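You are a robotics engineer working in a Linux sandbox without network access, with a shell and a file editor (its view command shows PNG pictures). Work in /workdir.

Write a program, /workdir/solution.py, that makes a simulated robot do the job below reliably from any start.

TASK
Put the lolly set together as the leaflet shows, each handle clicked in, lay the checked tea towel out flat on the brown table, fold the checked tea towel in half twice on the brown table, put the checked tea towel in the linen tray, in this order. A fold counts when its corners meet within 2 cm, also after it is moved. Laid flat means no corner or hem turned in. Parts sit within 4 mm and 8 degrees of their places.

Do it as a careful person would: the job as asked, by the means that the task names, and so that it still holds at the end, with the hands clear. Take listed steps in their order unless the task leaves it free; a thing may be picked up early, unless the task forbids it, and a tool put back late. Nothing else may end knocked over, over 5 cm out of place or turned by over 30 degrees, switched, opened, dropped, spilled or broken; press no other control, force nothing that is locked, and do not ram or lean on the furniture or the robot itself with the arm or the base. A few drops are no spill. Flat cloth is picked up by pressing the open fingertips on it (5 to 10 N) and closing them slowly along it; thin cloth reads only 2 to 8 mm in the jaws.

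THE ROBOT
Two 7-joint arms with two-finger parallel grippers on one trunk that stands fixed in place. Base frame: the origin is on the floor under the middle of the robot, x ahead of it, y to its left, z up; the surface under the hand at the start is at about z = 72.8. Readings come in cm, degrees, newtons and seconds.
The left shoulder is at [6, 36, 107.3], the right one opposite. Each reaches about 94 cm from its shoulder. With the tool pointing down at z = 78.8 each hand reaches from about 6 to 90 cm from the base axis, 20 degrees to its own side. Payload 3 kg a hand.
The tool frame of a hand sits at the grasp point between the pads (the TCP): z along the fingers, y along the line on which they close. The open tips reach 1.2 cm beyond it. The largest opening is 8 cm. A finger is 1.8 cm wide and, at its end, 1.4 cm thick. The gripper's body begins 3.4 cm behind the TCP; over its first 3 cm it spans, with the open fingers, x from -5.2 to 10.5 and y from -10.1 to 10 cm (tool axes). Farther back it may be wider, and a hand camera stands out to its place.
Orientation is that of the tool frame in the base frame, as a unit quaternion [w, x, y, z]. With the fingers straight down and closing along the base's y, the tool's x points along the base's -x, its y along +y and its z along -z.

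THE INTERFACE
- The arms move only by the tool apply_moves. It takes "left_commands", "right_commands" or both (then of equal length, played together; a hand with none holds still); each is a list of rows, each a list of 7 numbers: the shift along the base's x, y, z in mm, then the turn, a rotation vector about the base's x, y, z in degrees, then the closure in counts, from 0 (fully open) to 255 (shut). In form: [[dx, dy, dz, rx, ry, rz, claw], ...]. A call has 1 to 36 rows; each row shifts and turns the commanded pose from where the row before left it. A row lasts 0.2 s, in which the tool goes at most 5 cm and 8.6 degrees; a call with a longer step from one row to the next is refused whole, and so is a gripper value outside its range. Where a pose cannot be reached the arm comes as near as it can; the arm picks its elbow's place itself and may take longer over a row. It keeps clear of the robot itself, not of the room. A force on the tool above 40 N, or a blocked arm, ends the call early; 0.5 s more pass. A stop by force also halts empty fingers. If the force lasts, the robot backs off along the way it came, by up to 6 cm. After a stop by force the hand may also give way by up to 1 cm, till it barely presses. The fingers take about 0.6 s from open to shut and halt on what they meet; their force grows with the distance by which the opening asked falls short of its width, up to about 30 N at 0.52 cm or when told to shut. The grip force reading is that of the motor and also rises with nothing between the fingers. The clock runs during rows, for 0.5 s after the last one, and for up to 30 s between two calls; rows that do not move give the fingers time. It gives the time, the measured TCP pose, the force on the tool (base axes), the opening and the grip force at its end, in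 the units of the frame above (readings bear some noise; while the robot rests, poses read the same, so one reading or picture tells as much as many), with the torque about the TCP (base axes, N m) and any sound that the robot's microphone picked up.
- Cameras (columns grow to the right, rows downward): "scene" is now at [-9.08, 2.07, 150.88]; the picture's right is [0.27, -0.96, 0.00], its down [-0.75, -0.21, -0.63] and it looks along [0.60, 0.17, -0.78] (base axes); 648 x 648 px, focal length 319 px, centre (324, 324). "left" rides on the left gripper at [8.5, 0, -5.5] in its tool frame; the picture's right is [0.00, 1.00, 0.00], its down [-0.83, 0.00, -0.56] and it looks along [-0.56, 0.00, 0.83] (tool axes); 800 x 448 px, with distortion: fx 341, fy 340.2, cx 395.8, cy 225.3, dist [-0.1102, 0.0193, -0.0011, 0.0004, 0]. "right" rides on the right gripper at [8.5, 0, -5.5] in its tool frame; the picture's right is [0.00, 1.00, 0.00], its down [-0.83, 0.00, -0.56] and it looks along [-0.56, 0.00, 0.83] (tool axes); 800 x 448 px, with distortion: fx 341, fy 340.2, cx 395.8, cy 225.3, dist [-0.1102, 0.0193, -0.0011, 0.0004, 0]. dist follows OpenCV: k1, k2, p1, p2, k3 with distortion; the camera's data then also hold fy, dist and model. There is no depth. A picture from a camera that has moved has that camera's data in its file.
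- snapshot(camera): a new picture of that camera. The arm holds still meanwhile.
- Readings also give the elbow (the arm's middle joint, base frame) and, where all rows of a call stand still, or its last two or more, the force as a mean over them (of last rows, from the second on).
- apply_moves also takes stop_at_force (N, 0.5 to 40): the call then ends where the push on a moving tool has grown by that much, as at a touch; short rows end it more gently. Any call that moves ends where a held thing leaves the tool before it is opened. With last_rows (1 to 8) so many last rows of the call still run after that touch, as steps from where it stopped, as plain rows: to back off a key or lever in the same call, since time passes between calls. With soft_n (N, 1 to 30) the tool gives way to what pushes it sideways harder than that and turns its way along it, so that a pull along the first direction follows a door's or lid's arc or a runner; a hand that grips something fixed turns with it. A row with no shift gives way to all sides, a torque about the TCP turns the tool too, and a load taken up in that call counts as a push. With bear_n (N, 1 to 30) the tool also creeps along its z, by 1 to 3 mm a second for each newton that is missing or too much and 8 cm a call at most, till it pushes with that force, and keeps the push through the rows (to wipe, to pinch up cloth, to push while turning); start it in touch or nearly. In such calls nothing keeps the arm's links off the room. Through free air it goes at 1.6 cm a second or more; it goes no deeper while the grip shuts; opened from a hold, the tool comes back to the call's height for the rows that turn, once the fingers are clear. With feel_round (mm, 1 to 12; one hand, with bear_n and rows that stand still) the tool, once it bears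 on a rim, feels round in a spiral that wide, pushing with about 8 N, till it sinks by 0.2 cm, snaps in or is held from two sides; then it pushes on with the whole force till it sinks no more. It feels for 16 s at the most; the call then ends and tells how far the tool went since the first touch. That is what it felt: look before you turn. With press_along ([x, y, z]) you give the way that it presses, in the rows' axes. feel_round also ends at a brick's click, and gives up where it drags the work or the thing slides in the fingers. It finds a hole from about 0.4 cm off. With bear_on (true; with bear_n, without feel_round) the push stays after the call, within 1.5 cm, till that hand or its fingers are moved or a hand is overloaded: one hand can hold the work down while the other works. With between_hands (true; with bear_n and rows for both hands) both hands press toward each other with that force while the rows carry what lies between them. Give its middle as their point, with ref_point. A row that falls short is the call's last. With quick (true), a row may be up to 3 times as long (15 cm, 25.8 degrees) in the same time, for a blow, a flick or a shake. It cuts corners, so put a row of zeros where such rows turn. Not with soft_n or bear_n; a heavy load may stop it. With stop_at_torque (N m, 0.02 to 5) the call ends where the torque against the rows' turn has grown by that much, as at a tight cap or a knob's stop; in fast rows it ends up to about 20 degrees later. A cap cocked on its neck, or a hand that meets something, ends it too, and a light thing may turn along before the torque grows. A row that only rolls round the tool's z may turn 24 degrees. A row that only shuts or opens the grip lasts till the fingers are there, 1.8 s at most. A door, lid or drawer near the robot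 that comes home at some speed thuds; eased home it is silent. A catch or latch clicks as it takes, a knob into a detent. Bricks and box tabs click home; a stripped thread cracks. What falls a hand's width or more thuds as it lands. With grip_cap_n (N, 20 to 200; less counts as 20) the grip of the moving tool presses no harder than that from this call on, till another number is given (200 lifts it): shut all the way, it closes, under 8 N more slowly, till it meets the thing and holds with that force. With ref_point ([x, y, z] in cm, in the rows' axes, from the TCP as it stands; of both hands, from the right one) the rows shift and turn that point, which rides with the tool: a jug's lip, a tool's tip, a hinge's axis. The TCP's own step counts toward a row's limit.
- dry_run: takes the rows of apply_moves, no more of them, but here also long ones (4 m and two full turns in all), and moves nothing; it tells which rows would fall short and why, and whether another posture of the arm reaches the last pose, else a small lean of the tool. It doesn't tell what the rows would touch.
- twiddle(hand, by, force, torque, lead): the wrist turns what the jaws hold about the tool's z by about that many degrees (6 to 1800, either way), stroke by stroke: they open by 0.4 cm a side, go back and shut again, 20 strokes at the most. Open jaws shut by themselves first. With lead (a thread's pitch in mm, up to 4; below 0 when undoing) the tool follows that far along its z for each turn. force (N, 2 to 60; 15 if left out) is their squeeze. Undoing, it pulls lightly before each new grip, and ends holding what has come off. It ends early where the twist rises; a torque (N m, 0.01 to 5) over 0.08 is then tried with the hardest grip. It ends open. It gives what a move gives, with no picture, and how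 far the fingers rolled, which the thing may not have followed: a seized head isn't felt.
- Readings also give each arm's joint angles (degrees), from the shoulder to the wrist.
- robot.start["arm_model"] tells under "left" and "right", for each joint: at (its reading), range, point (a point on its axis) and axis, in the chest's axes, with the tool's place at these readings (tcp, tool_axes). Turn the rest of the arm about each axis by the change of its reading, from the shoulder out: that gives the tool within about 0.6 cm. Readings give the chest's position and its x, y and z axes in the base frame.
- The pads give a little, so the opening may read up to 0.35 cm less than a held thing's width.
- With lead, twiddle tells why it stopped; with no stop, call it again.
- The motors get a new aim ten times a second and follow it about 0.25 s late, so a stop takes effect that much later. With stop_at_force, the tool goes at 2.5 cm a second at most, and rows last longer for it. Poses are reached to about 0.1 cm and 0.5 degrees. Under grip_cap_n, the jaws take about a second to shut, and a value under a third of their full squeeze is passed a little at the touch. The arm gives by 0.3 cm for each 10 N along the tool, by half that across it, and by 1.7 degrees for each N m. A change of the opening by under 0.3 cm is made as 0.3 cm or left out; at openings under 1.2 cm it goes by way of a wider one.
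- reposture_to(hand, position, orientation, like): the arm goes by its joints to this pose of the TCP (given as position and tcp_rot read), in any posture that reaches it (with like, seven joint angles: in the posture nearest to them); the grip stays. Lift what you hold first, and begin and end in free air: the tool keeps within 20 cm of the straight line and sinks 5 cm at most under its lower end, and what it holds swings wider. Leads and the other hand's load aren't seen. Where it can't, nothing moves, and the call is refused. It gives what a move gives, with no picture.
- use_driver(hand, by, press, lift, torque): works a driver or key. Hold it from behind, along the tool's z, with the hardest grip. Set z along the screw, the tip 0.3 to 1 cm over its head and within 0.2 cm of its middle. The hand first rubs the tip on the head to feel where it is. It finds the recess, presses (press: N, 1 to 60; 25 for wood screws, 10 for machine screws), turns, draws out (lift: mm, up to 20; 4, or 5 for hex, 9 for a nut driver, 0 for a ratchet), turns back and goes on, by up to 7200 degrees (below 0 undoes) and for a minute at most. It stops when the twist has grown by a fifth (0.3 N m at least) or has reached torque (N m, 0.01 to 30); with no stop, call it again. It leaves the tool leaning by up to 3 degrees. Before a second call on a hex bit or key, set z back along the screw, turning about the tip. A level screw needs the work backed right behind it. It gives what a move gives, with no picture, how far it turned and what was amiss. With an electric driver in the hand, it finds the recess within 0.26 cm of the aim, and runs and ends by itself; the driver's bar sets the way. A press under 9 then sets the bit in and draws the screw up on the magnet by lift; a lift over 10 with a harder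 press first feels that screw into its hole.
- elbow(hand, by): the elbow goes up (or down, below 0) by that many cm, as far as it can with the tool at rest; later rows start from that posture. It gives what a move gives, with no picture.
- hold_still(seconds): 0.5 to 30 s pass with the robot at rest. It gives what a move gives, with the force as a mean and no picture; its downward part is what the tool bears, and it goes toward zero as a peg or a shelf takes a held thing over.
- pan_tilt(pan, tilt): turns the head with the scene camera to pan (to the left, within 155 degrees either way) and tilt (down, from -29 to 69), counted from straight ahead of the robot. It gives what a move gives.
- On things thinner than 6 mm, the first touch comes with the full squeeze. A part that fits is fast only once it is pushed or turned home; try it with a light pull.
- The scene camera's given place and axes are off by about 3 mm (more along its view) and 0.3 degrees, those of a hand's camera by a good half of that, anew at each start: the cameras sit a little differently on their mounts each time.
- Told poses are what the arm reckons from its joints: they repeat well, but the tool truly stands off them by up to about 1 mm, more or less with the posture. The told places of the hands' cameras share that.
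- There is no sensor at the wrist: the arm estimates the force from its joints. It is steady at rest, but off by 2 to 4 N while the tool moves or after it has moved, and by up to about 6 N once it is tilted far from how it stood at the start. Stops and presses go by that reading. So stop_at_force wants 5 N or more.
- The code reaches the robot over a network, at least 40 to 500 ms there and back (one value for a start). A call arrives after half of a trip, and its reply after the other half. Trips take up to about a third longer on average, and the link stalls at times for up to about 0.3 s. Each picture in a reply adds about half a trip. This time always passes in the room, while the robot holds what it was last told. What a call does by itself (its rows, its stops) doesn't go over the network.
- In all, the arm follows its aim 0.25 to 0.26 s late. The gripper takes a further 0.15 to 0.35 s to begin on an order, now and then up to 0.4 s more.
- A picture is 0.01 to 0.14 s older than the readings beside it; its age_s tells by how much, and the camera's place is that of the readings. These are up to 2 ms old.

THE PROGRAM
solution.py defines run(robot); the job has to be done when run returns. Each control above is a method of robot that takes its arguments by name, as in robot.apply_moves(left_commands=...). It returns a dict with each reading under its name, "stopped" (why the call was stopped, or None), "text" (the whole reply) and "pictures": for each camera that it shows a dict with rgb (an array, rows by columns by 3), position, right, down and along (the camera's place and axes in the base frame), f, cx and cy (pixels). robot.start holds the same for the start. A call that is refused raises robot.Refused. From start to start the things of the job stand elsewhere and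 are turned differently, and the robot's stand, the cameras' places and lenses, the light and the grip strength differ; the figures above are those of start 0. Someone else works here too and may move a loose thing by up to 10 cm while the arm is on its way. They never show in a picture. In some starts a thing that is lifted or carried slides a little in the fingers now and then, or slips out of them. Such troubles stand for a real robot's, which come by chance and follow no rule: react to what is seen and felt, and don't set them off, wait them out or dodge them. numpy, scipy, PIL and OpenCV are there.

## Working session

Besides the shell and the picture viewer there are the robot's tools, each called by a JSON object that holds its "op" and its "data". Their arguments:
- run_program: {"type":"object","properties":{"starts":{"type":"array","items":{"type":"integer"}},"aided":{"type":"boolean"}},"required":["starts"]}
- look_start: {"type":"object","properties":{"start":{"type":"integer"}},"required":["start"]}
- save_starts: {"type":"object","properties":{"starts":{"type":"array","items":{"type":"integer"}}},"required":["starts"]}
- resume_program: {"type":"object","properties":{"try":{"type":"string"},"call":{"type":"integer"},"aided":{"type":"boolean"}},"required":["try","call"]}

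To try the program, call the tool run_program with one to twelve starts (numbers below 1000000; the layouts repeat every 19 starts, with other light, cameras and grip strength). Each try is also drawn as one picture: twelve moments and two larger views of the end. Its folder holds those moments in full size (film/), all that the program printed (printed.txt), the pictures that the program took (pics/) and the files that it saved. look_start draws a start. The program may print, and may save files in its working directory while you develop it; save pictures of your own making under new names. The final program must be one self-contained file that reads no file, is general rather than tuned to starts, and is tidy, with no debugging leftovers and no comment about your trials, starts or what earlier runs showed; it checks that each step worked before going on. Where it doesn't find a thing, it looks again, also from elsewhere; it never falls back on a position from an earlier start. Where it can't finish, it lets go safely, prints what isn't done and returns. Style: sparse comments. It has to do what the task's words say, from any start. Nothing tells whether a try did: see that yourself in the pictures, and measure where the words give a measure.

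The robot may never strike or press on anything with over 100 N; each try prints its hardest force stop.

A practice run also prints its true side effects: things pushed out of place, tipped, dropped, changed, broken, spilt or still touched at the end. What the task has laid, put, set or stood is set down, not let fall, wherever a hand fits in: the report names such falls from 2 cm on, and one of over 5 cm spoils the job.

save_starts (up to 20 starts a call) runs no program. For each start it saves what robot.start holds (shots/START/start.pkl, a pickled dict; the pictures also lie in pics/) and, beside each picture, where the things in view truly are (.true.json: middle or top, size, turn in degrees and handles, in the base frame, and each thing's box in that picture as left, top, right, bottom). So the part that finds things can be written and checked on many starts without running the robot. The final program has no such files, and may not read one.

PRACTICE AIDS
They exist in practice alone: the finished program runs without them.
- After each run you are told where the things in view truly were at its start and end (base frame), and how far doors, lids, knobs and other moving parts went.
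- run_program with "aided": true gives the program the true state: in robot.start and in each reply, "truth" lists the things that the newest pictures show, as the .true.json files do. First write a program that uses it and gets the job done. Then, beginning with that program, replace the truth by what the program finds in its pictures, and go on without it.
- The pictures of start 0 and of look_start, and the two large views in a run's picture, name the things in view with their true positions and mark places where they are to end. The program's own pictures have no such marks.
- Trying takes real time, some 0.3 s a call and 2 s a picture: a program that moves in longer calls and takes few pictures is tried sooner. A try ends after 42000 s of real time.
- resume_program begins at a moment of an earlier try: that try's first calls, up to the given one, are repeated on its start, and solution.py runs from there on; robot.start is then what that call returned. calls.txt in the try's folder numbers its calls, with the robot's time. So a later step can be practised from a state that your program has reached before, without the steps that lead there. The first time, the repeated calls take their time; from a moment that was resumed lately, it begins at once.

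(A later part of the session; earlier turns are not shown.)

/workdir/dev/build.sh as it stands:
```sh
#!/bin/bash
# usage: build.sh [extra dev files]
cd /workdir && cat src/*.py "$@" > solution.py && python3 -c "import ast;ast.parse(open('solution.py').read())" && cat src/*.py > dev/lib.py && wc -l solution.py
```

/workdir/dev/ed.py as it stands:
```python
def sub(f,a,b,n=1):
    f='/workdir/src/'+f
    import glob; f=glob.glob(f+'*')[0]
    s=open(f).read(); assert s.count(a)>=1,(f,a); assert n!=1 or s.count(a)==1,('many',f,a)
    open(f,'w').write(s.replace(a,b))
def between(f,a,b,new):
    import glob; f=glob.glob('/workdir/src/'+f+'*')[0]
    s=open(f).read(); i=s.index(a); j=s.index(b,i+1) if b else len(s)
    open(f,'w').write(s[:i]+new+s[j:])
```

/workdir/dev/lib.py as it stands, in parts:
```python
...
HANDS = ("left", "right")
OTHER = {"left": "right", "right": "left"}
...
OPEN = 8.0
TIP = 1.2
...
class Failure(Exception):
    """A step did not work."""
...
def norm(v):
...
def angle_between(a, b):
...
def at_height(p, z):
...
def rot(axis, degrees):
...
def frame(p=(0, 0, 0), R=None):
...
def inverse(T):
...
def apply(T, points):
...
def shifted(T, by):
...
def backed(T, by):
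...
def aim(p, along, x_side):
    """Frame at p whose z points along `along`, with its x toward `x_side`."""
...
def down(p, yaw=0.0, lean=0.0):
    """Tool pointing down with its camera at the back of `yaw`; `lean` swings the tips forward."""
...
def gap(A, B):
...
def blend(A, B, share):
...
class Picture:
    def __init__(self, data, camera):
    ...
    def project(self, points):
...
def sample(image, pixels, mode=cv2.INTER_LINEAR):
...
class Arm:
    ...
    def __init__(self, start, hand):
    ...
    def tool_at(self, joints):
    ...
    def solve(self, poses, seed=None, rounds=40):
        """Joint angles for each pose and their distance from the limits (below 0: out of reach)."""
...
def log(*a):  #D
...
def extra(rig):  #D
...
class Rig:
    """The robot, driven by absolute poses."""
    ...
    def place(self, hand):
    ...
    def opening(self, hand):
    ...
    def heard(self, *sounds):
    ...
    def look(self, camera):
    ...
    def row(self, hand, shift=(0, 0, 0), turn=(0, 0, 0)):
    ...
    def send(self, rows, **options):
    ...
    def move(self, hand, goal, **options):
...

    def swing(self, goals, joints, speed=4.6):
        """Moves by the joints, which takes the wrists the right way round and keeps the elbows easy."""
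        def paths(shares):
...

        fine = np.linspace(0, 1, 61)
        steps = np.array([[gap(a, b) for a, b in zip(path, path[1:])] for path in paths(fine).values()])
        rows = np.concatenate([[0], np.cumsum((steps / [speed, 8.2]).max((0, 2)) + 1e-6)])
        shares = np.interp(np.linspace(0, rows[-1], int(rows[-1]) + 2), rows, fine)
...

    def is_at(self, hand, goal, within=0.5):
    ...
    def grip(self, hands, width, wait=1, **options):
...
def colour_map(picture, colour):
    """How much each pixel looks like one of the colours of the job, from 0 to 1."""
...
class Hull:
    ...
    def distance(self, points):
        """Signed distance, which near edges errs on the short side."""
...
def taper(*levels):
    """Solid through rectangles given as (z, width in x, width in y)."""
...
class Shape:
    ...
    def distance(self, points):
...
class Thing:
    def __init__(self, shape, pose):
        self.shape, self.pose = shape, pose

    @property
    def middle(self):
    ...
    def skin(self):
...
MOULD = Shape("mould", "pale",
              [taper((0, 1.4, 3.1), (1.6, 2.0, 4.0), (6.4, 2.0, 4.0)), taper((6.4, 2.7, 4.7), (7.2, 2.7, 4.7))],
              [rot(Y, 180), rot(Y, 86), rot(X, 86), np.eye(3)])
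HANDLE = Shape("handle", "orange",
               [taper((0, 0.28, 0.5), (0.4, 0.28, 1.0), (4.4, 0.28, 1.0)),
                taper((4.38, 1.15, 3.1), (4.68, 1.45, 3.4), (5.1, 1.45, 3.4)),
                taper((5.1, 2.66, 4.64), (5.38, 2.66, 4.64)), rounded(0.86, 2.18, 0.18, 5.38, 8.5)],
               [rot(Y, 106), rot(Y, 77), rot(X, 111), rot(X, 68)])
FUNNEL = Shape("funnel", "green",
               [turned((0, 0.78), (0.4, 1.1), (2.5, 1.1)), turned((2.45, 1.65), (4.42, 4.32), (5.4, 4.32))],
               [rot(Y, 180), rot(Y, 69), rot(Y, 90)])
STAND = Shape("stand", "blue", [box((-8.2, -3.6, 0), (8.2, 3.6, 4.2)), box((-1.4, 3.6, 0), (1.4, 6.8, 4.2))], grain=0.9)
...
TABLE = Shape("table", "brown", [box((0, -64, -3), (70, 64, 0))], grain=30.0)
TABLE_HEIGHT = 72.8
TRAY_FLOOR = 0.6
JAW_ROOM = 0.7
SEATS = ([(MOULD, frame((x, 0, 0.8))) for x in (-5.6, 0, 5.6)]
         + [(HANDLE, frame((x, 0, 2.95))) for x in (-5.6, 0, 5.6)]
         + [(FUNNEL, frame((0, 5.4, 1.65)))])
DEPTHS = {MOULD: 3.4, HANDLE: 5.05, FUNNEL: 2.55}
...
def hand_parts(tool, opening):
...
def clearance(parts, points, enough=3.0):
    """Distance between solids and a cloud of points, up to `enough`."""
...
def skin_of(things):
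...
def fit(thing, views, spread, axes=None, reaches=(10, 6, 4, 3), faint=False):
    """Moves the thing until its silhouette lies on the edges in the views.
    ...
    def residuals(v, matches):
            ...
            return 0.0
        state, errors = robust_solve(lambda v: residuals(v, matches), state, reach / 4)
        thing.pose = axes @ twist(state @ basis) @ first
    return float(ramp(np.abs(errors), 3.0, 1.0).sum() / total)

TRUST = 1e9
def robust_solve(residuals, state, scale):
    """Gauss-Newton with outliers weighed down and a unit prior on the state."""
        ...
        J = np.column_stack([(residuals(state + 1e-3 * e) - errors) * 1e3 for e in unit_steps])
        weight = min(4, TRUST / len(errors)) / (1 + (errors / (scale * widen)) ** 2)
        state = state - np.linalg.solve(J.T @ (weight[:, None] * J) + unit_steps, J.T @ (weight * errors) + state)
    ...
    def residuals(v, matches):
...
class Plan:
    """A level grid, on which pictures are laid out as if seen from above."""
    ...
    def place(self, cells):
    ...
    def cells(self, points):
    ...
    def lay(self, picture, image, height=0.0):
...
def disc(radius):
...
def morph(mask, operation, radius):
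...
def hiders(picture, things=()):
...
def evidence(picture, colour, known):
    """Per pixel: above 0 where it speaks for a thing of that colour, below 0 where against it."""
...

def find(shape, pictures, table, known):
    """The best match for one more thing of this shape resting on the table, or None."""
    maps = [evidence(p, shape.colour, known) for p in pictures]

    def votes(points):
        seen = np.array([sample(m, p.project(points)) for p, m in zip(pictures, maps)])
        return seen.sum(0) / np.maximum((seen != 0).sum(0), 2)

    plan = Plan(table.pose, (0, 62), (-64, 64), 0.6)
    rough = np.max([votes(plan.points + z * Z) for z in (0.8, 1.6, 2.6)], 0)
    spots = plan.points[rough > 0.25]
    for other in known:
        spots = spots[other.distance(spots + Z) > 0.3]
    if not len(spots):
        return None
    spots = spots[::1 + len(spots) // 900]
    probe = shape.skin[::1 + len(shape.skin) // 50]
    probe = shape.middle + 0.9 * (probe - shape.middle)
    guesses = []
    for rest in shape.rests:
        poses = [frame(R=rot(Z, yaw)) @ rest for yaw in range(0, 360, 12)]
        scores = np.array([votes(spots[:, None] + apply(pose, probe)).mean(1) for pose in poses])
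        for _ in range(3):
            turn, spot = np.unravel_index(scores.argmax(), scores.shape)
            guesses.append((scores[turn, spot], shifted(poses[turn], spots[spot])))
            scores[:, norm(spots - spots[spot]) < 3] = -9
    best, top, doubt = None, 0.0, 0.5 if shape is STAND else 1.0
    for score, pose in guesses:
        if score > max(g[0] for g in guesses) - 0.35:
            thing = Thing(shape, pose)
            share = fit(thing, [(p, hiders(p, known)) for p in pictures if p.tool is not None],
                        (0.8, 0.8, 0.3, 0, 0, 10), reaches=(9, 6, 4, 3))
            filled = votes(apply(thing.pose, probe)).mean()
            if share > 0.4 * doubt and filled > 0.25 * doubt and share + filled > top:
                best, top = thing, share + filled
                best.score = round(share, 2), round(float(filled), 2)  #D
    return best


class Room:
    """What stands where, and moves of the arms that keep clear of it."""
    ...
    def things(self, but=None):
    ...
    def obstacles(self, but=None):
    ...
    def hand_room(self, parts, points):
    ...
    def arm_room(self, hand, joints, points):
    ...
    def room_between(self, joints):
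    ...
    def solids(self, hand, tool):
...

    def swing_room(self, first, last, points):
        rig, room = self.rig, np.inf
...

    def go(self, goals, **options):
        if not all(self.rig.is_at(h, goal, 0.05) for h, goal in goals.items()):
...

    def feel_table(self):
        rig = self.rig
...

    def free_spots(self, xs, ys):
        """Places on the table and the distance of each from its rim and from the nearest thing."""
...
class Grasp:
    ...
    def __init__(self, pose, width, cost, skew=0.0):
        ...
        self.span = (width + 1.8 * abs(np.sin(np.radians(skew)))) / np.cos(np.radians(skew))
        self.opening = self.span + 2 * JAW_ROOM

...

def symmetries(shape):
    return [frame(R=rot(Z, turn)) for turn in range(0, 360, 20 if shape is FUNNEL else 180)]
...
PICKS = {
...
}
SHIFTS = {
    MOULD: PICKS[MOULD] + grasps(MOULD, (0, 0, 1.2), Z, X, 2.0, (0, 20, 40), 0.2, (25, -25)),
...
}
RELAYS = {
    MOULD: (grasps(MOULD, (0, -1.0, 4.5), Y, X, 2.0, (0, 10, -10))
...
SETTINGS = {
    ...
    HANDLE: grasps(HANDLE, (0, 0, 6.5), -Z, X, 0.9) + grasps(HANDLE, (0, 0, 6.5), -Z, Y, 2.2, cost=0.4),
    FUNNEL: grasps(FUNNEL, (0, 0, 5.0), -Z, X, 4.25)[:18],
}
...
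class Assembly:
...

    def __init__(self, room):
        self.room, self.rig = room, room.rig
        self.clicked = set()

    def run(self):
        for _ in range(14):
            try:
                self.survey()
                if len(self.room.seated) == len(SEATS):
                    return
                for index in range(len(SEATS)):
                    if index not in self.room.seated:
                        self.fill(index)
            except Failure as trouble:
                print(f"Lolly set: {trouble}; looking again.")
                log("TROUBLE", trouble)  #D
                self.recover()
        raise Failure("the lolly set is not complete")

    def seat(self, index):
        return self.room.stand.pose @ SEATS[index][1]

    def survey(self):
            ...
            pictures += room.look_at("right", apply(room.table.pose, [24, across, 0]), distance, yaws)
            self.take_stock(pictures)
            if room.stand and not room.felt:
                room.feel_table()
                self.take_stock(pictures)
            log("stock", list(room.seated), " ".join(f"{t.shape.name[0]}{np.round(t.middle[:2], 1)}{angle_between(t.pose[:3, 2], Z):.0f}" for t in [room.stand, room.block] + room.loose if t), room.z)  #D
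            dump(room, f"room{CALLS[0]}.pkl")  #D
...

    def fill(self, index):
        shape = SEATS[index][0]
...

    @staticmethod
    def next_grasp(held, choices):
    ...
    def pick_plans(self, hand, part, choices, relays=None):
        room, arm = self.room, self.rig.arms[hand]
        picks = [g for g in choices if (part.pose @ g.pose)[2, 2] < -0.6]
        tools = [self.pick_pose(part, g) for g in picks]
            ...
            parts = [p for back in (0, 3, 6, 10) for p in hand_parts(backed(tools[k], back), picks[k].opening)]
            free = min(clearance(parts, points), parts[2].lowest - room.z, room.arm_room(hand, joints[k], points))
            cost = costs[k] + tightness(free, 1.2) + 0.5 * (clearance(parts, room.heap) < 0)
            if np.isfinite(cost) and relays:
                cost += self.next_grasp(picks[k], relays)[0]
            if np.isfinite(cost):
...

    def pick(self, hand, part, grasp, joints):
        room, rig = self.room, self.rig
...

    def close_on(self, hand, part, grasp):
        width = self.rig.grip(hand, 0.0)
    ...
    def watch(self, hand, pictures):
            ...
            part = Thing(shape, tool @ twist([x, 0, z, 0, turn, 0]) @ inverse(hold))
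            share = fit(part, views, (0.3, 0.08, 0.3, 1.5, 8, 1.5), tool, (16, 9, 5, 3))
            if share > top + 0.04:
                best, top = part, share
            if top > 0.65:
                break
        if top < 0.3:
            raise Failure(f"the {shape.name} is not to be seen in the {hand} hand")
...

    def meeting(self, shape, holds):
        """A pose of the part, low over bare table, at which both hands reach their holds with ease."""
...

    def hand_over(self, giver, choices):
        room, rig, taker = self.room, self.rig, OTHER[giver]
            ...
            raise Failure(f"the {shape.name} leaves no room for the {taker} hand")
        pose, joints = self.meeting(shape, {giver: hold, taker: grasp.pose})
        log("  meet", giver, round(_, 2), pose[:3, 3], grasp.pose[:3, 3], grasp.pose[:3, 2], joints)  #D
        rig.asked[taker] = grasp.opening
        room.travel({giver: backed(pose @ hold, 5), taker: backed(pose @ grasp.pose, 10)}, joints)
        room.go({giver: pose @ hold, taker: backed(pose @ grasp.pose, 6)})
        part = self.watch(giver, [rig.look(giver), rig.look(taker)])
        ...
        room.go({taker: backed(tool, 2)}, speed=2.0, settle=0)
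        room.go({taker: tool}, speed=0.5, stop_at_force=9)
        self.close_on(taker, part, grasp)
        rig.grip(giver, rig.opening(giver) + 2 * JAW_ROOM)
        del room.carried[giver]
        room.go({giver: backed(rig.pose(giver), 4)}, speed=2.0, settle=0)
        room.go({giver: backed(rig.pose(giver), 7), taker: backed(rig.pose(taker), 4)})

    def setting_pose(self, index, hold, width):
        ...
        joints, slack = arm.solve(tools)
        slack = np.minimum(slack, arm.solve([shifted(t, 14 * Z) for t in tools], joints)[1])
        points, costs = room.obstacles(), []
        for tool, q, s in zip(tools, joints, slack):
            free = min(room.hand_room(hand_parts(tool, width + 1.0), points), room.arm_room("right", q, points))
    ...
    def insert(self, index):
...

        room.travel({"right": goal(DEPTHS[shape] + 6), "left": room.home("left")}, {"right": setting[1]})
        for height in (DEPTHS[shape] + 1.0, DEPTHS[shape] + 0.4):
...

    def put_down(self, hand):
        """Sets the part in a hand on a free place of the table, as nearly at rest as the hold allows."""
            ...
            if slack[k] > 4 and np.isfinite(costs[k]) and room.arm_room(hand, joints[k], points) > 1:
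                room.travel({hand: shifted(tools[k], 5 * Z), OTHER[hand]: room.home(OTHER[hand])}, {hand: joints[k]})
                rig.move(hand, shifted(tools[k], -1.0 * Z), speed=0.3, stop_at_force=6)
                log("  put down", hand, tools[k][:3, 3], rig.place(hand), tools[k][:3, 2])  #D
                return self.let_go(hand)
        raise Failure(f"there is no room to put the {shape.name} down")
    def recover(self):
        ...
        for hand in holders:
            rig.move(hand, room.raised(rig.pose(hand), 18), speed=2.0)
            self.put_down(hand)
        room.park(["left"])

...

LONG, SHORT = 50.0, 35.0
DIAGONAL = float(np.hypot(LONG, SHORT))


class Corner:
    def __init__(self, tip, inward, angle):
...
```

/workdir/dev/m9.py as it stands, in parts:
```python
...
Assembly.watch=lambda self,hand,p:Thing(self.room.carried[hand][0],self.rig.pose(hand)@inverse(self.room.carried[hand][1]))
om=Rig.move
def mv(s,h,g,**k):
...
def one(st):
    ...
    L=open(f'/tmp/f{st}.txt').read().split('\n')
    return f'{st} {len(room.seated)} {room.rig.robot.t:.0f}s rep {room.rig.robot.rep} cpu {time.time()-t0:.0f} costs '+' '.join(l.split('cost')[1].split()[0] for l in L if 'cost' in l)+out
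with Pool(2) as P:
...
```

```bash
cd /workdir/dev && python3 - <<'E'
from ed import *
sub('14',"TRUST = 1e9\n","")
sub('14',"def robust_solve(residuals, state, scale):","def robust_solve(residuals, state, scale, trust):")
sub('14',"min(4, TRUST / len(errors))","min(4, trust / len(errors))")
sub('14',"""        state, errors = robust_solve(lambda v: residuals(v, matches), state, reach / 4)
        thing.pose""","""        state, errors = robust_solve(lambda v: residuals(v, matches), state, reach / 4, 60)
        thing.pose""")
sub('14',"state, reach / 4)\n","state, reach / 4, 2000)\n")
sub('10',"""    def __init__(self, shape, pose):
        self.shape, self.pose = shape, pose
""","""    def __init__(self, shape, pose, leaning=False):
        self.shape, self.pose, self.leaning = shape, pose, leaning
""")
between('16',"def find(shape",None,'''def find(shape, pictures, table, known):
    """The best match for one more thing of this shape on the table, or None."""
    maps = [evidence(p, shape.colour, known) for p in pictures]
    probe = shape.skin[::1 + len(shape.skin) // 50]
    probe = shape.middle + 0.9 * (probe - shape.middle)
    views = [(p, hiders(p, known)) for p in pictures]
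    ground = Plan(table.pose, (0, 62), (-64, 64), 0.6).points.reshape(-1, 3)

    def votes(points):
        seen = np.array([sample(m, p.project(points)) for p, m in zip(pictures, maps)])
        return seen.sum(0) / np.maximum((seen != 0).sum(0), 2)

    def likely(heights):
        points = np.vstack([(ground + z * Z)[votes(ground + z * Z) > 0.25] for z in heights])
        for other in known:
            points = points[other.distance(points) > 0.3]
        return points

    def search(spots, rests, spread):
        guesses, best = [], (0.0, None)
        for rest in rests if len(spots) else ():
            poses = [frame(R=rot(Z, yaw)) @ rest for yaw in range(0, 360, 12)]
            scores = np.array([votes(spots[:, None] + apply(pose, probe)).mean(1) for pose in poses])
            for _ in range(3):
                turn, spot = np.unravel_index(scores.argmax(), scores.shape)
                guesses.append((scores[turn, spot], shifted(poses[turn], spots[spot])))
                scores[:, norm(spots - spots[spot]) < 3] = -9
        guesses.sort(key=lambda guess: -guess[0])
        for score, pose in guesses[:10]:
            if score > max(guesses[0][0] - 0.35, -0.2):
                thing = Thing(shape, pose, spread[3] > 0)
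                share = fit(thing, views, spread, reaches=(9, 6, 4, 3))
                filled = votes(apply(thing.pose, probe)).mean()
                if min(share / 0.4, filled / 0.25) > (0.5 if shape is STAND else 1) and share + filled > best[0]:
                    best = share + filled, thing
                    thing.score = round(share, 2), round(float(filled), 2)  #D
        return best

    spots = np.unique(likely((0.8, 1.6, 2.6)) * (1 - Z), axis=0) + ground[0] * Z
    score, thing = search(spots[::1 + len(spots) // 900], shape.rests, (0.8, 0.8, 0.1, 0, 0, 10))
    if score < 1.45 and shape in DEPTHS:
        spots = likely(np.arange(1.2, 10, 0.8))
        tilts = [rot(Y, tilt) @ rot(Z, spin) for tilt in range(15, 180, 25) for spin in range(0, 1 if shape is FUNNEL else 180, 30)]
        rival, leaner = search(spots[::1 + len(spots) // 250], [frame(-R @ shape.middle, R) for R in tilts], (0.8,) * 3 + (12,) * 3)
        if rival > max(score + 0.15, 1.25) and leaner.lowest > ground[0, 2] - 0.5:
            return leaner
    return thing


''')

between('18',"    def swing_room","    def go(self",'''    def course(self, first, last):
        """Joint angles along a swing, a few cm apart."""
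        length = max(gap(*(self.rig.arms[h].tool_at(q[h]) for q in (first, last)))[0] for h in last)
        count = 2 + int(max(length / 3, *(np.abs(last[h] - first[h]).max() / 12 for h in last)))
        return [{h: first[h] + share * (last.get(h, first[h]) - first[h]) for h in first}
                for share in (np.arange(count) + 0.6) / count]

    def mutual_room(self, first, last):
        room = 3.0
        for joints in self.course(first, last):
            tools = {h: self.rig.arms[h].tool_at(joints[h]) for h in HANDS}
            room = min(room, self.room_between(joints))
            if gap(*tools.values())[0] < 40:
                room = clearance(self.solids("left", tools["left"]), skin_of(self.solids("right", tools["right"])), room)
        return room

    def raised(self, pose, level):
        return shifted(pose, max(0.0, self.z + level - pose[2, 3]) * Z)

    def route(self, hand, now, end, alone):
        """The lowest level at which a swing has room: that room, the level, and the joints at its ends."""
        arm, points, best = self.rig.arms[hand], self.obstacles(), (-np.inf, 0, now[hand], end)
        tools = [arm.tool_at(now[hand]), arm.tool_at(end)]
        for level in min(tool[2, 3] for tool in tools) - self.z + np.array([0, 2, 4, 6, 9, 12, 16, 21, 27, 34]):
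            (first, last), slack = arm.solve([self.raised(tool, level) for tool in tools], [now[hand], end], 12)
            first = now[hand] if tools[0][2, 3] >= self.z + level else first
            room = 3.0 if slack.min() >= 0 else -np.inf
            for joints in self.course({hand: first}, {hand: last}):
                if room > best[0]:
                    room = min(room, self.hand_room(self.solids(hand, arm.tool_at(joints[hand])), points),
                               self.arm_room(hand, joints[hand], points))
            if alone and room > best[0]:
                room = min(room, self.mutual_room({**now, hand: first}, {hand: last}))
            if room > best[0] + 0.1:
                best = room, level, first, last
            if room > 1.5:
                break
        return best

    def travel(self, goals, seeds=None):
        """Takes the hands to their goals: over what is in the way, and one after the other if need be."""
        rig, best, stops = self.rig, (-np.inf, []), {}
        for hand, goal in goals.items():
            (joints,), (slack,) = rig.arms[hand].solve(goal, (seeds or {}).get(hand))
            if slack < 0:
                raise Failure(f"a goal is out of the {hand} arm's reach")
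            if not rig.is_at(hand, goal, 0.2):
                stops[hand] = goal, joints
        orders = [[stops] if stops else []]
        if len(stops) == 2:
            homes = {h: (self.home(h), rig.arms[h].solve(self.home(h))[0][0]) for h in HANDS}
            orders += [[{a: stops[a]}, {b: stops[b]}] for a, b in OTHER.items()]
            orders += [[{b: homes[b]}, {a: stops[a]}, {b: stops[b]}] for a, b in OTHER.items() if b not in self.carried]
        for order in orders:
            now, legs, room = {h: rig.joints(h) for h in HANDS}, [], np.inf
            for leg in order:
                routes = {h: (*self.route(h, now, end, len(leg) == 1), end) for h, (_, end) in leg.items()}
                free, levels, firsts, lasts, ends = ({h: route[k] for h, route in routes.items()} for k in range(5))
                room = min(room, *free.values(), self.mutual_room(now, firsts) + 1,
                           self.mutual_room({**now, **firsts}, lasts), self.mutual_room({**now, **lasts}, ends) + 1)
                legs.append(({h: pose for h, (pose, _) in leg.items()}, levels, lasts))
                now = {**now, **ends}
            if room > best[0] + 0.3:
                best = room, legs
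            if room > 1.2:
                break
        log("travel", list(goals), round(best[0], 1), [{h: round(x) for h, x in l.items()} for g, l, _ in best[1]]) if best[0] < 1.5 or len(best[1]) > 1 else 0  #D
        if best[0] < 0.3:
            raise Failure("there is no clear way for the arms")
        for poses, levels, joints in best[1]:
            highs = {h: self.raised(pose, levels[h]) for h, pose in poses.items()}
            [log("    high", h, *(round(self.solids(h, t)[-1].middle[2] - self.z, 1) for t in (self.raised(rig.pose(h), levels[h]), highs[h]))) for h in poses if h in self.carried]  #D
            self.go({h: self.raised(rig.pose(h), levels[h]) for h in poses}, speed=2.5)
            self.check(rig.swing(highs, joints, 2.5 if set(poses) & set(self.carried) else 4.6), highs)
            self.go(poses, speed=2.0)

''')
sub('05',"def swing(self, goals, joints, speed=4.6):","def swing(self, goals, joints, speed):")
sub('05',"""        steps = np.array([[gap(a, b) for a, b in zip(path, path[1:])] for path in paths(fine).values()])
        rows = np.concatenate([[0], np.cumsum((steps / [speed, 8.2]).max((0, 2)) + 1e-6)])""","""        steps = np.array([[(*gap(a, b), (a[2, 3] - b[2, 3]) * (b[2, 3] < TABLE_HEIGHT + 16)) for a, b in zip(path, path[1:])]
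                          for path in paths(fine).values()])
        rows = np.concatenate([[0], np.cumsum((steps / [speed, 8.2, 1.5]).max((0, 2)) + 1e-6)])""")

between('20',"SHIFTS = {","RELAYS = {",'''ROUND = tuple(range(0, 360, 20))
SHIFTS = {
    MOULD: (PICKS[MOULD] + grasps(MOULD, (0, 0, 1.2), Z, X, 2.0, (0, 20, 40), 0.2, (25, -25))
            + [g for spot, closing, width in (((0, 0, 2.2), Y, 4.0), ((0, 0, 4.6), Y, 4.0), ((0.6, 0, 6.8), Y, 4.7),
                                              ((0, 1.2, 2.2), X, 2.0), ((0, 1.2, 4.6), X, 2.0), ((0, 1.6, 6.8), X, 2.7))
               for g in all_round(MOULD, spot, closing, width)]),
    HANDLE: (PICKS[HANDLE] + grasps(HANDLE, (0, 0, 1.6), X, Y, 1.0, FAN, 0.3, (30, -30))
             + grasps(HANDLE, (-1.75, 0, 5.24), X, Z, 0.3, FAN, 0.8, (0, 25, -25))
             + [g for z, closing, width in ((7.3, X, 0.9), (7.3, Y, 2.2), (5.25, X, 2.66), (5.25, Y, 4.64), (1.8, X, 0.3))
                for g in all_round(HANDLE, (0, 0, z), closing, width)]),
    FUNNEL: PICKS[FUNNEL] + all_round(FUNNEL, (0, 0, 0.9), X, 1.1) + all_round(FUNNEL, (0, 0, 4.9), X, 4.25),
    STAND: (grasps(STAND, (7.5, 0, 3.3), -Z, Y, 7.2, (38, 44, 50, 56, 62))
            + grasps(STAND, (0, 5.9, 2.4), -Z, -X, 2.8, (50, 56, 62), 0.3)[::2]),
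}
''')
sub('20',"ROUND = tuple(range(0, 360, 20))\n","")
sub('20',"def symmetries","""def all_round(shape, spot, closing, width):
    return [g for tilt in range(0, 360, 20) for g in grasps(shape, spot, rot(closing, tilt) @ Z, closing, width, cost=0.5)]


def symmetries""")
sub('20',"self.opening = self.span + 2 * JAW_ROOM","self.opening = min(self.span + 2 * JAW_ROOM, OPEN)")
sub('20',"FUNNEL: grasps(FUNNEL, (0, 0, 5.0), -Z, X, 4.25)[:18],","FUNNEL: [g for g in grasps(FUNNEL, (0, 0, 5.0), -Z, X, 4.25, (14,)) if g.pose[2, 0] < 0],")

between('22',"    def __init__(self, room):","    def seat(",'''    def __init__(self, room):
        self.room, self.rig = room, room.rig

    def run(self):
        for _ in range(14):
            try:
                pictures = self.survey()
                if self.straighten(pictures):
                    continue
                if len(self.room.seated) == len(SEATS) and not self.make_room():
                    return
                for index in range(len(SEATS)):
                    if index not in self.room.seated:
                        self.fill(index)
            except Failure as trouble:
                print(f"Lolly set: {trouble}; looking again.")
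                log("TROUBLE", trouble)  #D
                self.recover()
        raise Failure("the lolly set is not complete")

''')
sub('22',"""== len(SEATS):
                return
        if room.stand is None:
            raise Failure("the lolly stand was not found")
""","""== len(SEATS):
                break
        if room.stand is None:
            raise Failure("the lolly stand was not found")
        return pictures
""")
sub('22',"""{angle_between(t.pose[:3, 2], Z):.0f}" for""","""{angle_between(t.pose[:3, 2], Z):.0f}{'L' * t.leaning}" for""")
sub('22',"""            self.take_stock(pictures)
            if room.stand and not room.felt:
                room.feel_table()
                self.take_stock(pictures)
""","""            if not room.felt:
                room.feel_table(pictures)
            self.take_stock(pictures)
""")
between('18',"    def feel_table","    def free_spots",'''    def feel_table(self, pictures):
        """Finds the table's height by a touch where the pictures show it bare."""
        plan, rig = Plan(self.table.pose, (-12, 48), (-70, 10), 0.5), self.rig
        bare = np.max([plan.lay(p, colour_map(p, "brown")) for p in pictures], 0) > 0.5
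        spots, rim, free = self.free_spots((40, 68), (-60, 10))
        taken = plan.points[morph(~bare, cv2.MORPH_OPEN, 1) & (self.table.distance(plan.points - 1.5 * Z) < -1)]
        free = np.minimum(free, cKDTree(taken).query(spots)[0])
        touch = down(spots[np.argmax(np.minimum(free, 3 * rim))] + TIP * Z)
        points, rig.asked["right"] = np.vstack([self.obstacles(), taken + 6 * Z]), 1.5
        touch = max((touch @ frame(R=rot(Z, yaw)) for yaw in (0, 30, -30, 60, -60, 90)),
                    key=lambda tool: clearance(hand_parts(tool, 1.5), points))
        self.travel({"right": shifted(touch, 16 * Z)})
        rig.move("right", shifted(touch, 2.5 * Z), speed=0.5, stop_at_force=8)
        if not rig.probe("right", shifted(touch, -2.5 * Z), 0.2, 6) or not rig.is_at("right", touch, 2.4):
            raise Failure("the table is not where it was seen")
        rise, self.felt = (rig.place("right")[2] - touch[2, 3]) * Z, True
        for thing in [self.table] + self.things():
            thing.pose = shifted(thing.pose, rise)
        self.go({"right": shifted(touch, 16 * Z)})

''')
between('22',"    def fill(self","    @staticmethod",'''    def straighten(self, pictures):
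        """Sets a mould upright that leans in its hole; tells whether there was one."""
        room, rig = self.room, self.rig
        for index, part in room.seated.items():
            if part.shape is HANDLE or part.shape is MOULD and index + 3 not in room.seated:
                seen = Thing(part.shape, part.pose)
                fit(seen, [(p, hiders(p, room.things(part))) for p in pictures], (0, 0, 0, 5, 8, 0),
                    frame(at_height(part.middle, room.z + 4), part.pose[:3, :3]), (8, 5, 3))
                log("  lean", index, gap(seen.pose, part.pose)[1])  #D
                grasp = SETTINGS[part.shape][0]
                setting = self.setting_pose(index, grasp.pose, grasp.width + 1.6)
                if gap(seen.pose, part.pose)[1] > 5.5 and setting:
                    rig.asked["right"] = grasp.width + (3.6 if part.shape is HANDLE else 2.2)
                    room.travel({"right": shifted(setting[0], 6 * Z)}, {"right": setting[1]})
                    if rig.probe("right", shifted(setting[0], 0.3 * Z), 0.5, 8):
                        raise Failure(f"the fingers met something on the way to a {part.shape.name}")
                    rig.grip("right", grasp.opening)
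                    self.close_on("right", part, grasp)
                    self.let_go("right", 1.0)
                    return True
        return False

    def make_room(self):
        """Slides the finished set aside if it stands where the towel is to lie; tells whether it did."""
        room, rig, stand = self.room, self.rig, self.room.stand
        load = [stand, *room.seated.values()]
        sheet = Thing(SHEET, room.towel_site(load)[0])
        rim = stand.skin[np.abs(STAND.skin[:, 2] - 1) < 0.45]
        now = sheet.distance(rim).min()
        log("room", now)  #D
        if now > 9:
            return False
        others = [t for t in room.things() if t not in load]
        points, moves = skin_of(others), []
        for x, y, turn in itertools.product(range(-20, 21, 2), range(-30, 1, 2), (0, 12, -12, 24, -24)):
            pose = frame(stand.pose[:3, 3] + [x, y, 0], rot(Z, turn) @ stand.pose[:3, :3])
            there = apply(pose @ inverse(stand.pose), rim)
            free = min(sheet.distance(there).min(), 12)
            if free > now + 2 and room.rim_distance(there).min() > 2.5:
                moves.append((np.hypot(x, y) + abs(turn) / 5 - 4 * free, pose))
        plans = sorted((plan for g in SHIFTS[STAND] for plan in self.pick_plans("right", stand, [g])), key=lambda plan: plan[0])
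        for _, pose in sorted(moves, key=lambda move: move[0]):
            steps = [blend(stand.pose, pose, share) @ inverse(stand.pose) for share in np.linspace(0.1, 1, 10)]
            if min(clearance(others, apply(step, rim)) for step in steps) < min(1.2, clearance(others, rim)):
                continue
            for plan in plans:
                tools = [step @ stand.pose @ plan[3].pose for step in steps]
                joints, slack = rig.arms["right"].solve(tools + [backed(tools[-1], 9)], plan[4])
                if slack.min() > 6 and all(min(clearance(hand_parts(t, OPEN), points), room.arm_room("right", q, points)) > 0.6
                                           for t, q in zip(tools, joints)):
                    self.take(*plan[1:])
                    goal = pose @ room.carried["right"][1]
                    del room.carried["right"]
                    log("slide stand", stand.middle, pose[:3, 3], gap(pose, stand.pose))  #D
                    rig.move("right", [shifted(rig.pose("right"), 0.1 * Z), shifted(goal, 0.1 * Z)], speed=0.8, turn=2.0)
                    self.let_go("right", 1.4)
                    room.go({"right": room.raised(rig.pose("right"), 20)})
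                    return True
        return False

    def fill(self, index):
        shape = SEATS[index][0]
        settings = [g for g in SETTINGS[shape] if self.setting_pose(index, g.pose, g.width)]
        if not settings:
            raise Failure(f"the place of a {shape.name} is out of reach")
        relays = [Grasp(r.pose, r.width, r.cost + self.next_grasp(r, settings)[0]) for r in RELAYS[shape]]
        parts = [part for part in self.room.loose if part.shape is shape]
        plans = [plan for part in parts for plan in self.pick_plans("right", part, PICKS[shape], relays)]
        if min((plan[0] for plan in plans), default=np.inf) > 1.0 + 0.5 * (shape is not HANDLE):
            shifts = [plan for part in parts for hand in HANDS for plan in self.pick_plans(hand, part, SHIFTS[shape])]
            if not shifts:
                raise Failure(f"no {shape.name} is within reach")
            self.pick(*min(shifts, key=lambda plan: plan[0])[1:])
            raise Failure(f"a {shape.name} has to be put down where there is more room")
        log("fill", index, "cost", min(plans, key=lambda plan: plan[0])[0])  #D
        self.pick(*min(plans, key=lambda plan: plan[0])[1:])
        self.hand_over("right", relays)
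        self.hand_over("left", settings)
        self.insert(index)

''')
sub('22',"[2, 2] < -0.6]","[2, 2] < (-0.6 if relays else -0.45)]")
sub('22',"""            free = min(clearance(parts, points), parts[2].lowest - room.z, room.arm_room(hand, joints[k], points))
""","""            free = min(clearance(parts, points), parts[2].lowest - room.z, room.arm_room(hand, joints[k], points))
            if gap(tools[k], part.pose @ picks[k].pose)[0] > 0.9 or free > 0 and clearance(parts, part.skin) < 0.15:
                continue
""")
between('22',"    def pick(self","    def close_on",'''    def take(self, hand, part, grasp, joints):
        room, rig = self.room, self.rig
        log("  pick", hand, part.middle, grasp.pose[:3, 3], grasp.pose[:3, 2], grasp.width)  #D
        rig.asked[hand] = grasp.opening
        room.travel({hand: backed(self.pick_pose(part, grasp), 10), OTHER[hand]: room.home(OTHER[hand])}, {hand: joints})
        planned = part.middle
        for back in (2.5, 0.0):
            picture = rig.look(hand)
            share = fit(part, [(picture, hiders(picture, room.things()))],
                        (0.4, 0.4, 0.2, 5, 5, 5) if part.leaning else (0.6, 0.6, 0.03, 0, 0, 6), reaches=(14, 8, 4, 3))
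            log("  pick look", round(share, 2), part.middle - planned)  #D
            if share < 0.45 or norm(planned - part.middle) > 0.9:
                raise Failure(f"a {part.shape.name} is not where it was")
            tool = backed(self.pick_pose(part, grasp), back)
            rig.probe(hand, tool, 0.5, 8)
            if not rig.is_at(hand, tool, 0.4):
                raise Failure(f"the fingers met something on the way to a {part.shape.name}")
        self.close_on(hand, part, grasp)

    def pick(self, hand, part, grasp, joints):
        self.take(hand, part, grasp, joints)
        self.room.loose.remove(part)
        self.room.go({hand: shifted(self.rig.pose(hand), 2 * Z)}, speed=1.0)

''')
sub('22',"(0.3, 0.08, 0.3, 1.5, 8, 1.5), tool, (16, 9, 5, 3))","(0.3, 0.08, 0.3, 1.5, 6, 1.5), tool, (14, 8, 5, 3), shape is MOULD)")
sub('22',"if share > top + 0.04:","if share > top + 0.08:")
sub('22',"if top > 0.65:","if top > 0.72:")
sub('22',"if top < 0.3:","if top < 0.4:")
between('22',"    def meeting","    def hand_over",'''    def meeting(self, giver, shape, holds):
        """A pose of the part, low over the middle of the table, at which both hands reach their holds with ease."""
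        room, rig = self.room, self.rig
        spots, rim, free = room.free_spots((44, 78), (-26, 24))
        ground = (0.45 * np.maximum(20 - rim, 0) + 0.35 * np.maximum(8 - free, 0) + 0.05 * norm(spots[:, :2] - [56, 0])
                  + 0.05 * norm((spots - rig.place(giver))[:, :2]))
        left, right = holds["left"][:3, 2], holds["right"][:3, 2]
        level = aim((0, 0, 0), -Z, Y)[:3, :3] @ aim((0, 0, 0), right + left + 1e-3, right - left)[:3, :3].T
        body = skin_of([p for h in HANDS for back in (0, 5, 10) for p in hand_parts(backed(holds[h], back), 5.0)])
        body = 1.5 * np.unique(np.round((np.vstack([body, shape.skin]) - shape.middle) / 1.5), axis=0)
        relief, poses, costs = room.relief(), [], []
        for yaw, pitch, roll in itertools.product((0, 20, -20, 40, -40), (0, 18, -18, 36), (0, 15, -15)):
            R = rot(Z, yaw) @ rot(Y, -pitch) @ rot(X, roll) @ level
            low = (body @ R.T)[body @ R[2] < 9]
            heights = (relief(spots[:, None] + low) - low[:, 2]).max(1)
            here = ground + heights + 0.02 * (abs(yaw) + abs(pitch) + abs(roll))
            for _ in range(5):
                k = here.argmin()
                poses.append(frame(spots[k] + heights[k] * Z - R @ shape.middle, R))
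                costs.append(here[k])
                here[norm(spots - spots[k]) < 9] = np.inf
        costs, joints = np.array(costs), {}
        for hand in HANDS:
            tools = [pose @ holds[hand] for pose in poses]
            joints[hand], slack = rig.arms[hand].solve(tools)
            slack = np.minimum(slack, rig.arms[hand].solve([backed(t, 10) for t in tools], joints[hand])[1])
            costs += np.where(slack < 8, np.inf, 0.3 * np.maximum(22 - slack, 0))
            costs += 0.01 * np.abs(joints[hand] - rig.joints(hand)).max(1)
        points = room.obstacles()
        for k in np.argsort(costs)[:np.isfinite(costs).sum()]:
            chosen = {h: joints[h][k] for h in HANDS}
            if min(room.room_between(chosen), *(room.arm_room(h, chosen[h], points) for h in HANDS)) > 2:
                return poses[k], chosen
        raise Failure("the hands find no place to meet")

''')
sub('22',"self.meeting(shape, {","self.meeting(giver, shape, {")
sub('22','''log("  meet", giver, round(_, 2), pose[:3, 3], grasp.pose[:3, 3], grasp.pose[:3, 2], joints)''','''log("  meet", giver, round(_, 2), apply(pose, shape.middle) - room.z * Z, "rim", round(room.rim_distance(pose[None, :3, 3])[0]), grasp.pose[:3, 3], grasp.pose[:3, 2])''')
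sub('22',"room.travel({giver: backed(pose @ hold, 5), taker: backed(pose @ grasp.pose, 10)}, joints)\n        room.go({giver: pose @ hold, taker: backed(pose @ grasp.pose, 6)})","room.travel({giver: pose @ hold, taker: backed(pose @ grasp.pose, 13)}, joints)\n        room.go({taker: backed(pose @ grasp.pose, 6)}, speed=2.0)")
sub('22',"""        room.go({taker: tool}, speed=0.5, stop_at_force=9)
""","""        if rig.probe(taker, tool, 0.5, 8) and not rig.is_at(taker, tool, 0.3):
            raise Failure(f"the {taker} hand met something on the way to the {shape.name}")
""")
sub('22',"""        room.go({giver: backed(rig.pose(giver), 4)}, speed=2.0, settle=0)
        room.go({giver: backed(rig.pose(giver), 7), taker: backed(rig.pose(taker), 4)})
""","""        room.go({giver: backed(rig.pose(giver), 13)}, speed=2.5)
""")
sub('22',"[backed(t, 10) for t in tools], joints[hand])[1])","[backed(t, 13) for t in tools], joints[hand])[1])")
sub('22',"[shifted(t, 14 * Z) for t in tools]","[shifted(t, 9 * Z) for t in tools]")
sub('22',"points, costs = room.obstacles(), []\n        for tool, q, s","points, costs = room.obstacles(room.seated.get(index)), []\n        for tool, q, s")
between('22','        room.travel({"right": goal(DEPTHS','    def put_down','''        room.travel({"right": goal(DEPTHS[shape] + 2.2), "left": room.home("left")}, {"right": setting[1]})
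        for height in (DEPTHS[shape] + 0.9, DEPTHS[shape] + 0.4):
            picture = rig.look("right")
            self.follow_stand(picture, [self.watch("right", [picture])])
            room.go({"right": goal(height)}, speed=1.0)
        blocked = rig.probe("right", goal(0.4), 0.5, 8) and not rig.is_at("right", goal(0.4), 0.6)
        log("  in", rig.place("right") - goal(0)[:3, 3], rig.force("right"), blocked)  #D
        if blocked:
            rig.send({"right": [rig.row("right")] * 2}, bear_n=8, feel_round=5, press_along=[0, 0, -1])
            log("  felt", rig.place("right") - goal(0)[:3, 3], extra(rig))  #D
            if rig.place("right")[2] > goal(DEPTHS[shape] - 1.2)[2, 3]:
                raise Failure(f"the {shape.name} does not go into its place")
        if shape is HANDLE:
            self.click(goal(-2.4))
        else:
            rig.probe("right", goal(-1.0), 0.12, 7)
        log("  home", rig.place("right") - goal(0)[:3, 3], rig.force("right"), extra(rig)[:12])  #D
        if abs(rig.place("right")[2] - goal(0)[2, 3]) > 0.55:
            raise Failure(f"the {shape.name} does not sit in its place")
        self.let_go("right", 1.0)
        room.seated[index] = Thing(shape, self.seat(index))

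    def click(self, beyond):
        for force in (28, 36):
            self.rig.move("right", beyond, speed=0.12, stop_at_force=force)
            if self.rig.heard("snap", "click"):
                return
        raise Failure("a handle did not click in")

    def let_go(self, hand, by):
        self.rig.grip(hand, min(self.rig.opening(hand) + by, OPEN))
        self.room.carried.pop(hand, None)
        self.room.go({hand: backed(self.rig.pose(hand), 9)}, speed=2.0)

''')
sub('22',"rig.move(hand, shifted(tools[k], -1.0 * Z), speed=0.3, stop_at_force=6)","rig.probe(hand, shifted(tools[k], -1.0 * Z), 0.3, 6)")
sub('22',"room.travel({hand: shifted(tools[k], 5 * Z)","room.travel({hand: shifted(tools[k], 3 * Z)")
sub('22',"return self.let_go(hand)","return self.let_go(hand, 4.0)")
sub('22',"""            rig.move(hand, room.raised(rig.pose(hand), 18), speed=2.0)
            self.put_down(hand)
        room.park(["left"])""","""            if room.hand_room(room.solids(hand, rig.pose(hand)), room.obstacles()) < 1:
                rig.move(hand, shifted(rig.pose(hand), 5 * Z), speed=1.5)
            self.put_down(hand)
        room.park()
        room.find_furniture()""")
between('18',"    def free_spots",None,'''    def rim_distance(self, points):
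        local = apply(inverse(self.table.pose), points)
        return np.min([local[:, 0], 70 - local[:, 0], 64 - np.abs(local[:, 1])], 0)

    def free_spots(self, xs, ys):
        """Places on the table and the distance of each from its rim and from the nearest thing."""
        spots = Plan(frame(self.z * Z), xs, ys, 2.0).points.reshape(-1, 3)
        taken = cKDTree(np.vstack([self.obstacles(), self.heap])[:, :2])
        return spots, self.rim_distance(spots), taken.query(spots[:, :2])[0]

    def relief(self):
        """A function that tells how high over the table a hand has to keep at given points."""
        plan = Plan(frame(), (0, 140), (-130, 130), 1.0)
        heights = np.full(plan.points.shape[:2], 2.0, np.float32)
        points = np.vstack([self.obstacles() + 2 * Z, self.heap + 1.5 * Z])
        columns, rows = np.clip(plan.cells(points).round().astype(int), 0, (139, 259)).T
        np.maximum.at(heights, (rows, columns), points[:, 2] - self.z)
        heights = cv2.dilate(heights, disc(2))
        return lambda places: sample(heights, plan.cells(places), cv2.INTER_NEAREST)


''')
sub('30',"LONG, SHORT = 50.0, 35.0\nDIAGONAL = float(np.hypot(LONG, SHORT))\n\n\n","")
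sub('12',"TABLE_HEIGHT = 72.8\n","LONG, SHORT = 50.0, 35.0\nDIAGONAL = float(np.hypot(LONG, SHORT))\nSHEET = Shape(\"towel\", \"cloth\", [taper((0, SHORT, LONG), (2, SHORT, LONG))], grain=2.0)\nTABLE_HEIGHT = 72.8\n")
E
./build.sh; python3 - <<'E'
s=open('m9.py').read()
a=s.index("om=Rig.move"); b=s.index("def one")
s=s[:a]+'''def pr(s,h,g,speed,force):
    if speed==0.12: g=shifted(g,1.0*Z)
    if speed==0.3: g=shifted(g,1.0*Z); s.put=True
    s.move(h,g,speed=speed); return False
Rig.probe=pr; Rig.put=False
Assembly.click=lambda s,g:s.rig.move('right',shifted(g,2.4*Z))
Room.find_furniture=lambda s:0
ol=Assembly.let_go
def lg(s,h,by):
    if s.rig.put: s.room.loose.append(s.watch(h,0)); s.rig.put=False
    ol(s,h,by); s.rig.robot.floor={h:0 for h in HANDS}
Assembly.let_go=lg
'''+s[b:]
s=s.replace("    L=open(","""    try: A.make_room()
    except Failure as e: out+=f' ROOM {e}'
    L=open(""")
s=s.replace("if 'cost' in l)+out","if 'cost' in l)+out+'\\n   meet '+' '.join('%.0f/%s'%(float(l.split(']')[1].split()[-1]),l.split('rim')[1].split()[0]) for l in L if 'meet' in l)+'\\n   high '+' '.join('%.0f'%max(map(float,l.split()[-2:])) for l in L if 'high' in l)+' '+' '.join(l.split(']',1)[1] for l in L if 'room' in l or 'slide' in l)")
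open('m9.py','w').write(s)
E
OMP_NUM_THREADS=1 timeout 550 python3 m9.py 0 1 4 10
```

```text
2008 solution.py
0 7 506s rep 4 cpu 50 costs 0.45 0.45 0.72 0.0 0.24 0.64 0.84
   meet 6/24 5/25 6/24 6/26 6/24 6/26 9/31 8/26 9/31 9/25 9/31 9/25 10/24 9/25
   high 12 8 14 15 8 18 15 10 15 13 12 17 13 11 18 13 11 18 26 10 9  room -0.99  slide stand [55.79 -8.56 74.77] [ 56.26 -27.03  72.67] [18.11  0.  ]
1 7 537s rep 1 cpu 64 costs 0.45 0.8 0.65 0.0 0.01 0.13 0.84
   meet 6/20 5/21 7/23 6/22 7/23 5/18 8/33 8/34 7/34 7/31 7/32 7/31 7/32 7/33
   high 12 8 14 15 6 22 15 9 17 11 12 14 6 11 19 10 11 19 21 13 9  room -0.31  slide stand [ 57.63 -32.23  75.06] [ 52.03 -44.3   72.96] [12.65  0.  ]
4 7 550s rep 4 cpu 65 costs 0.65 0.65 0.85 0.0 0.0 0.0 0.84 [5: a handle has to be put down where there is more room]
   meet 6/34 5/32 8/21 6/29 7/31 5/32 9/20 8/35 9/20 8/35 9/20 8/32 8/20 9/32
   high 12 10 14 8 8 10 40 9 14 9 35 17 11 35 17 8 9 35 14 9 21 18  room -0.99
10 7 511s rep 3 cpu 61 costs 0.45 0.45 0.45 0.0 0.17 0.0 0.79 [5: a handle has to be put down where there is more room]
   meet 6/20 5/23 6/20 5/21 6/20 5/21 7/24 7/21 13/24 7/22 7/30 7/22 5/24 5/25
   high 10 8 17 10 8 14 10 8 14 10 9 23 13 13 14 8 14 9 23 5 11 21  room 26.4
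```

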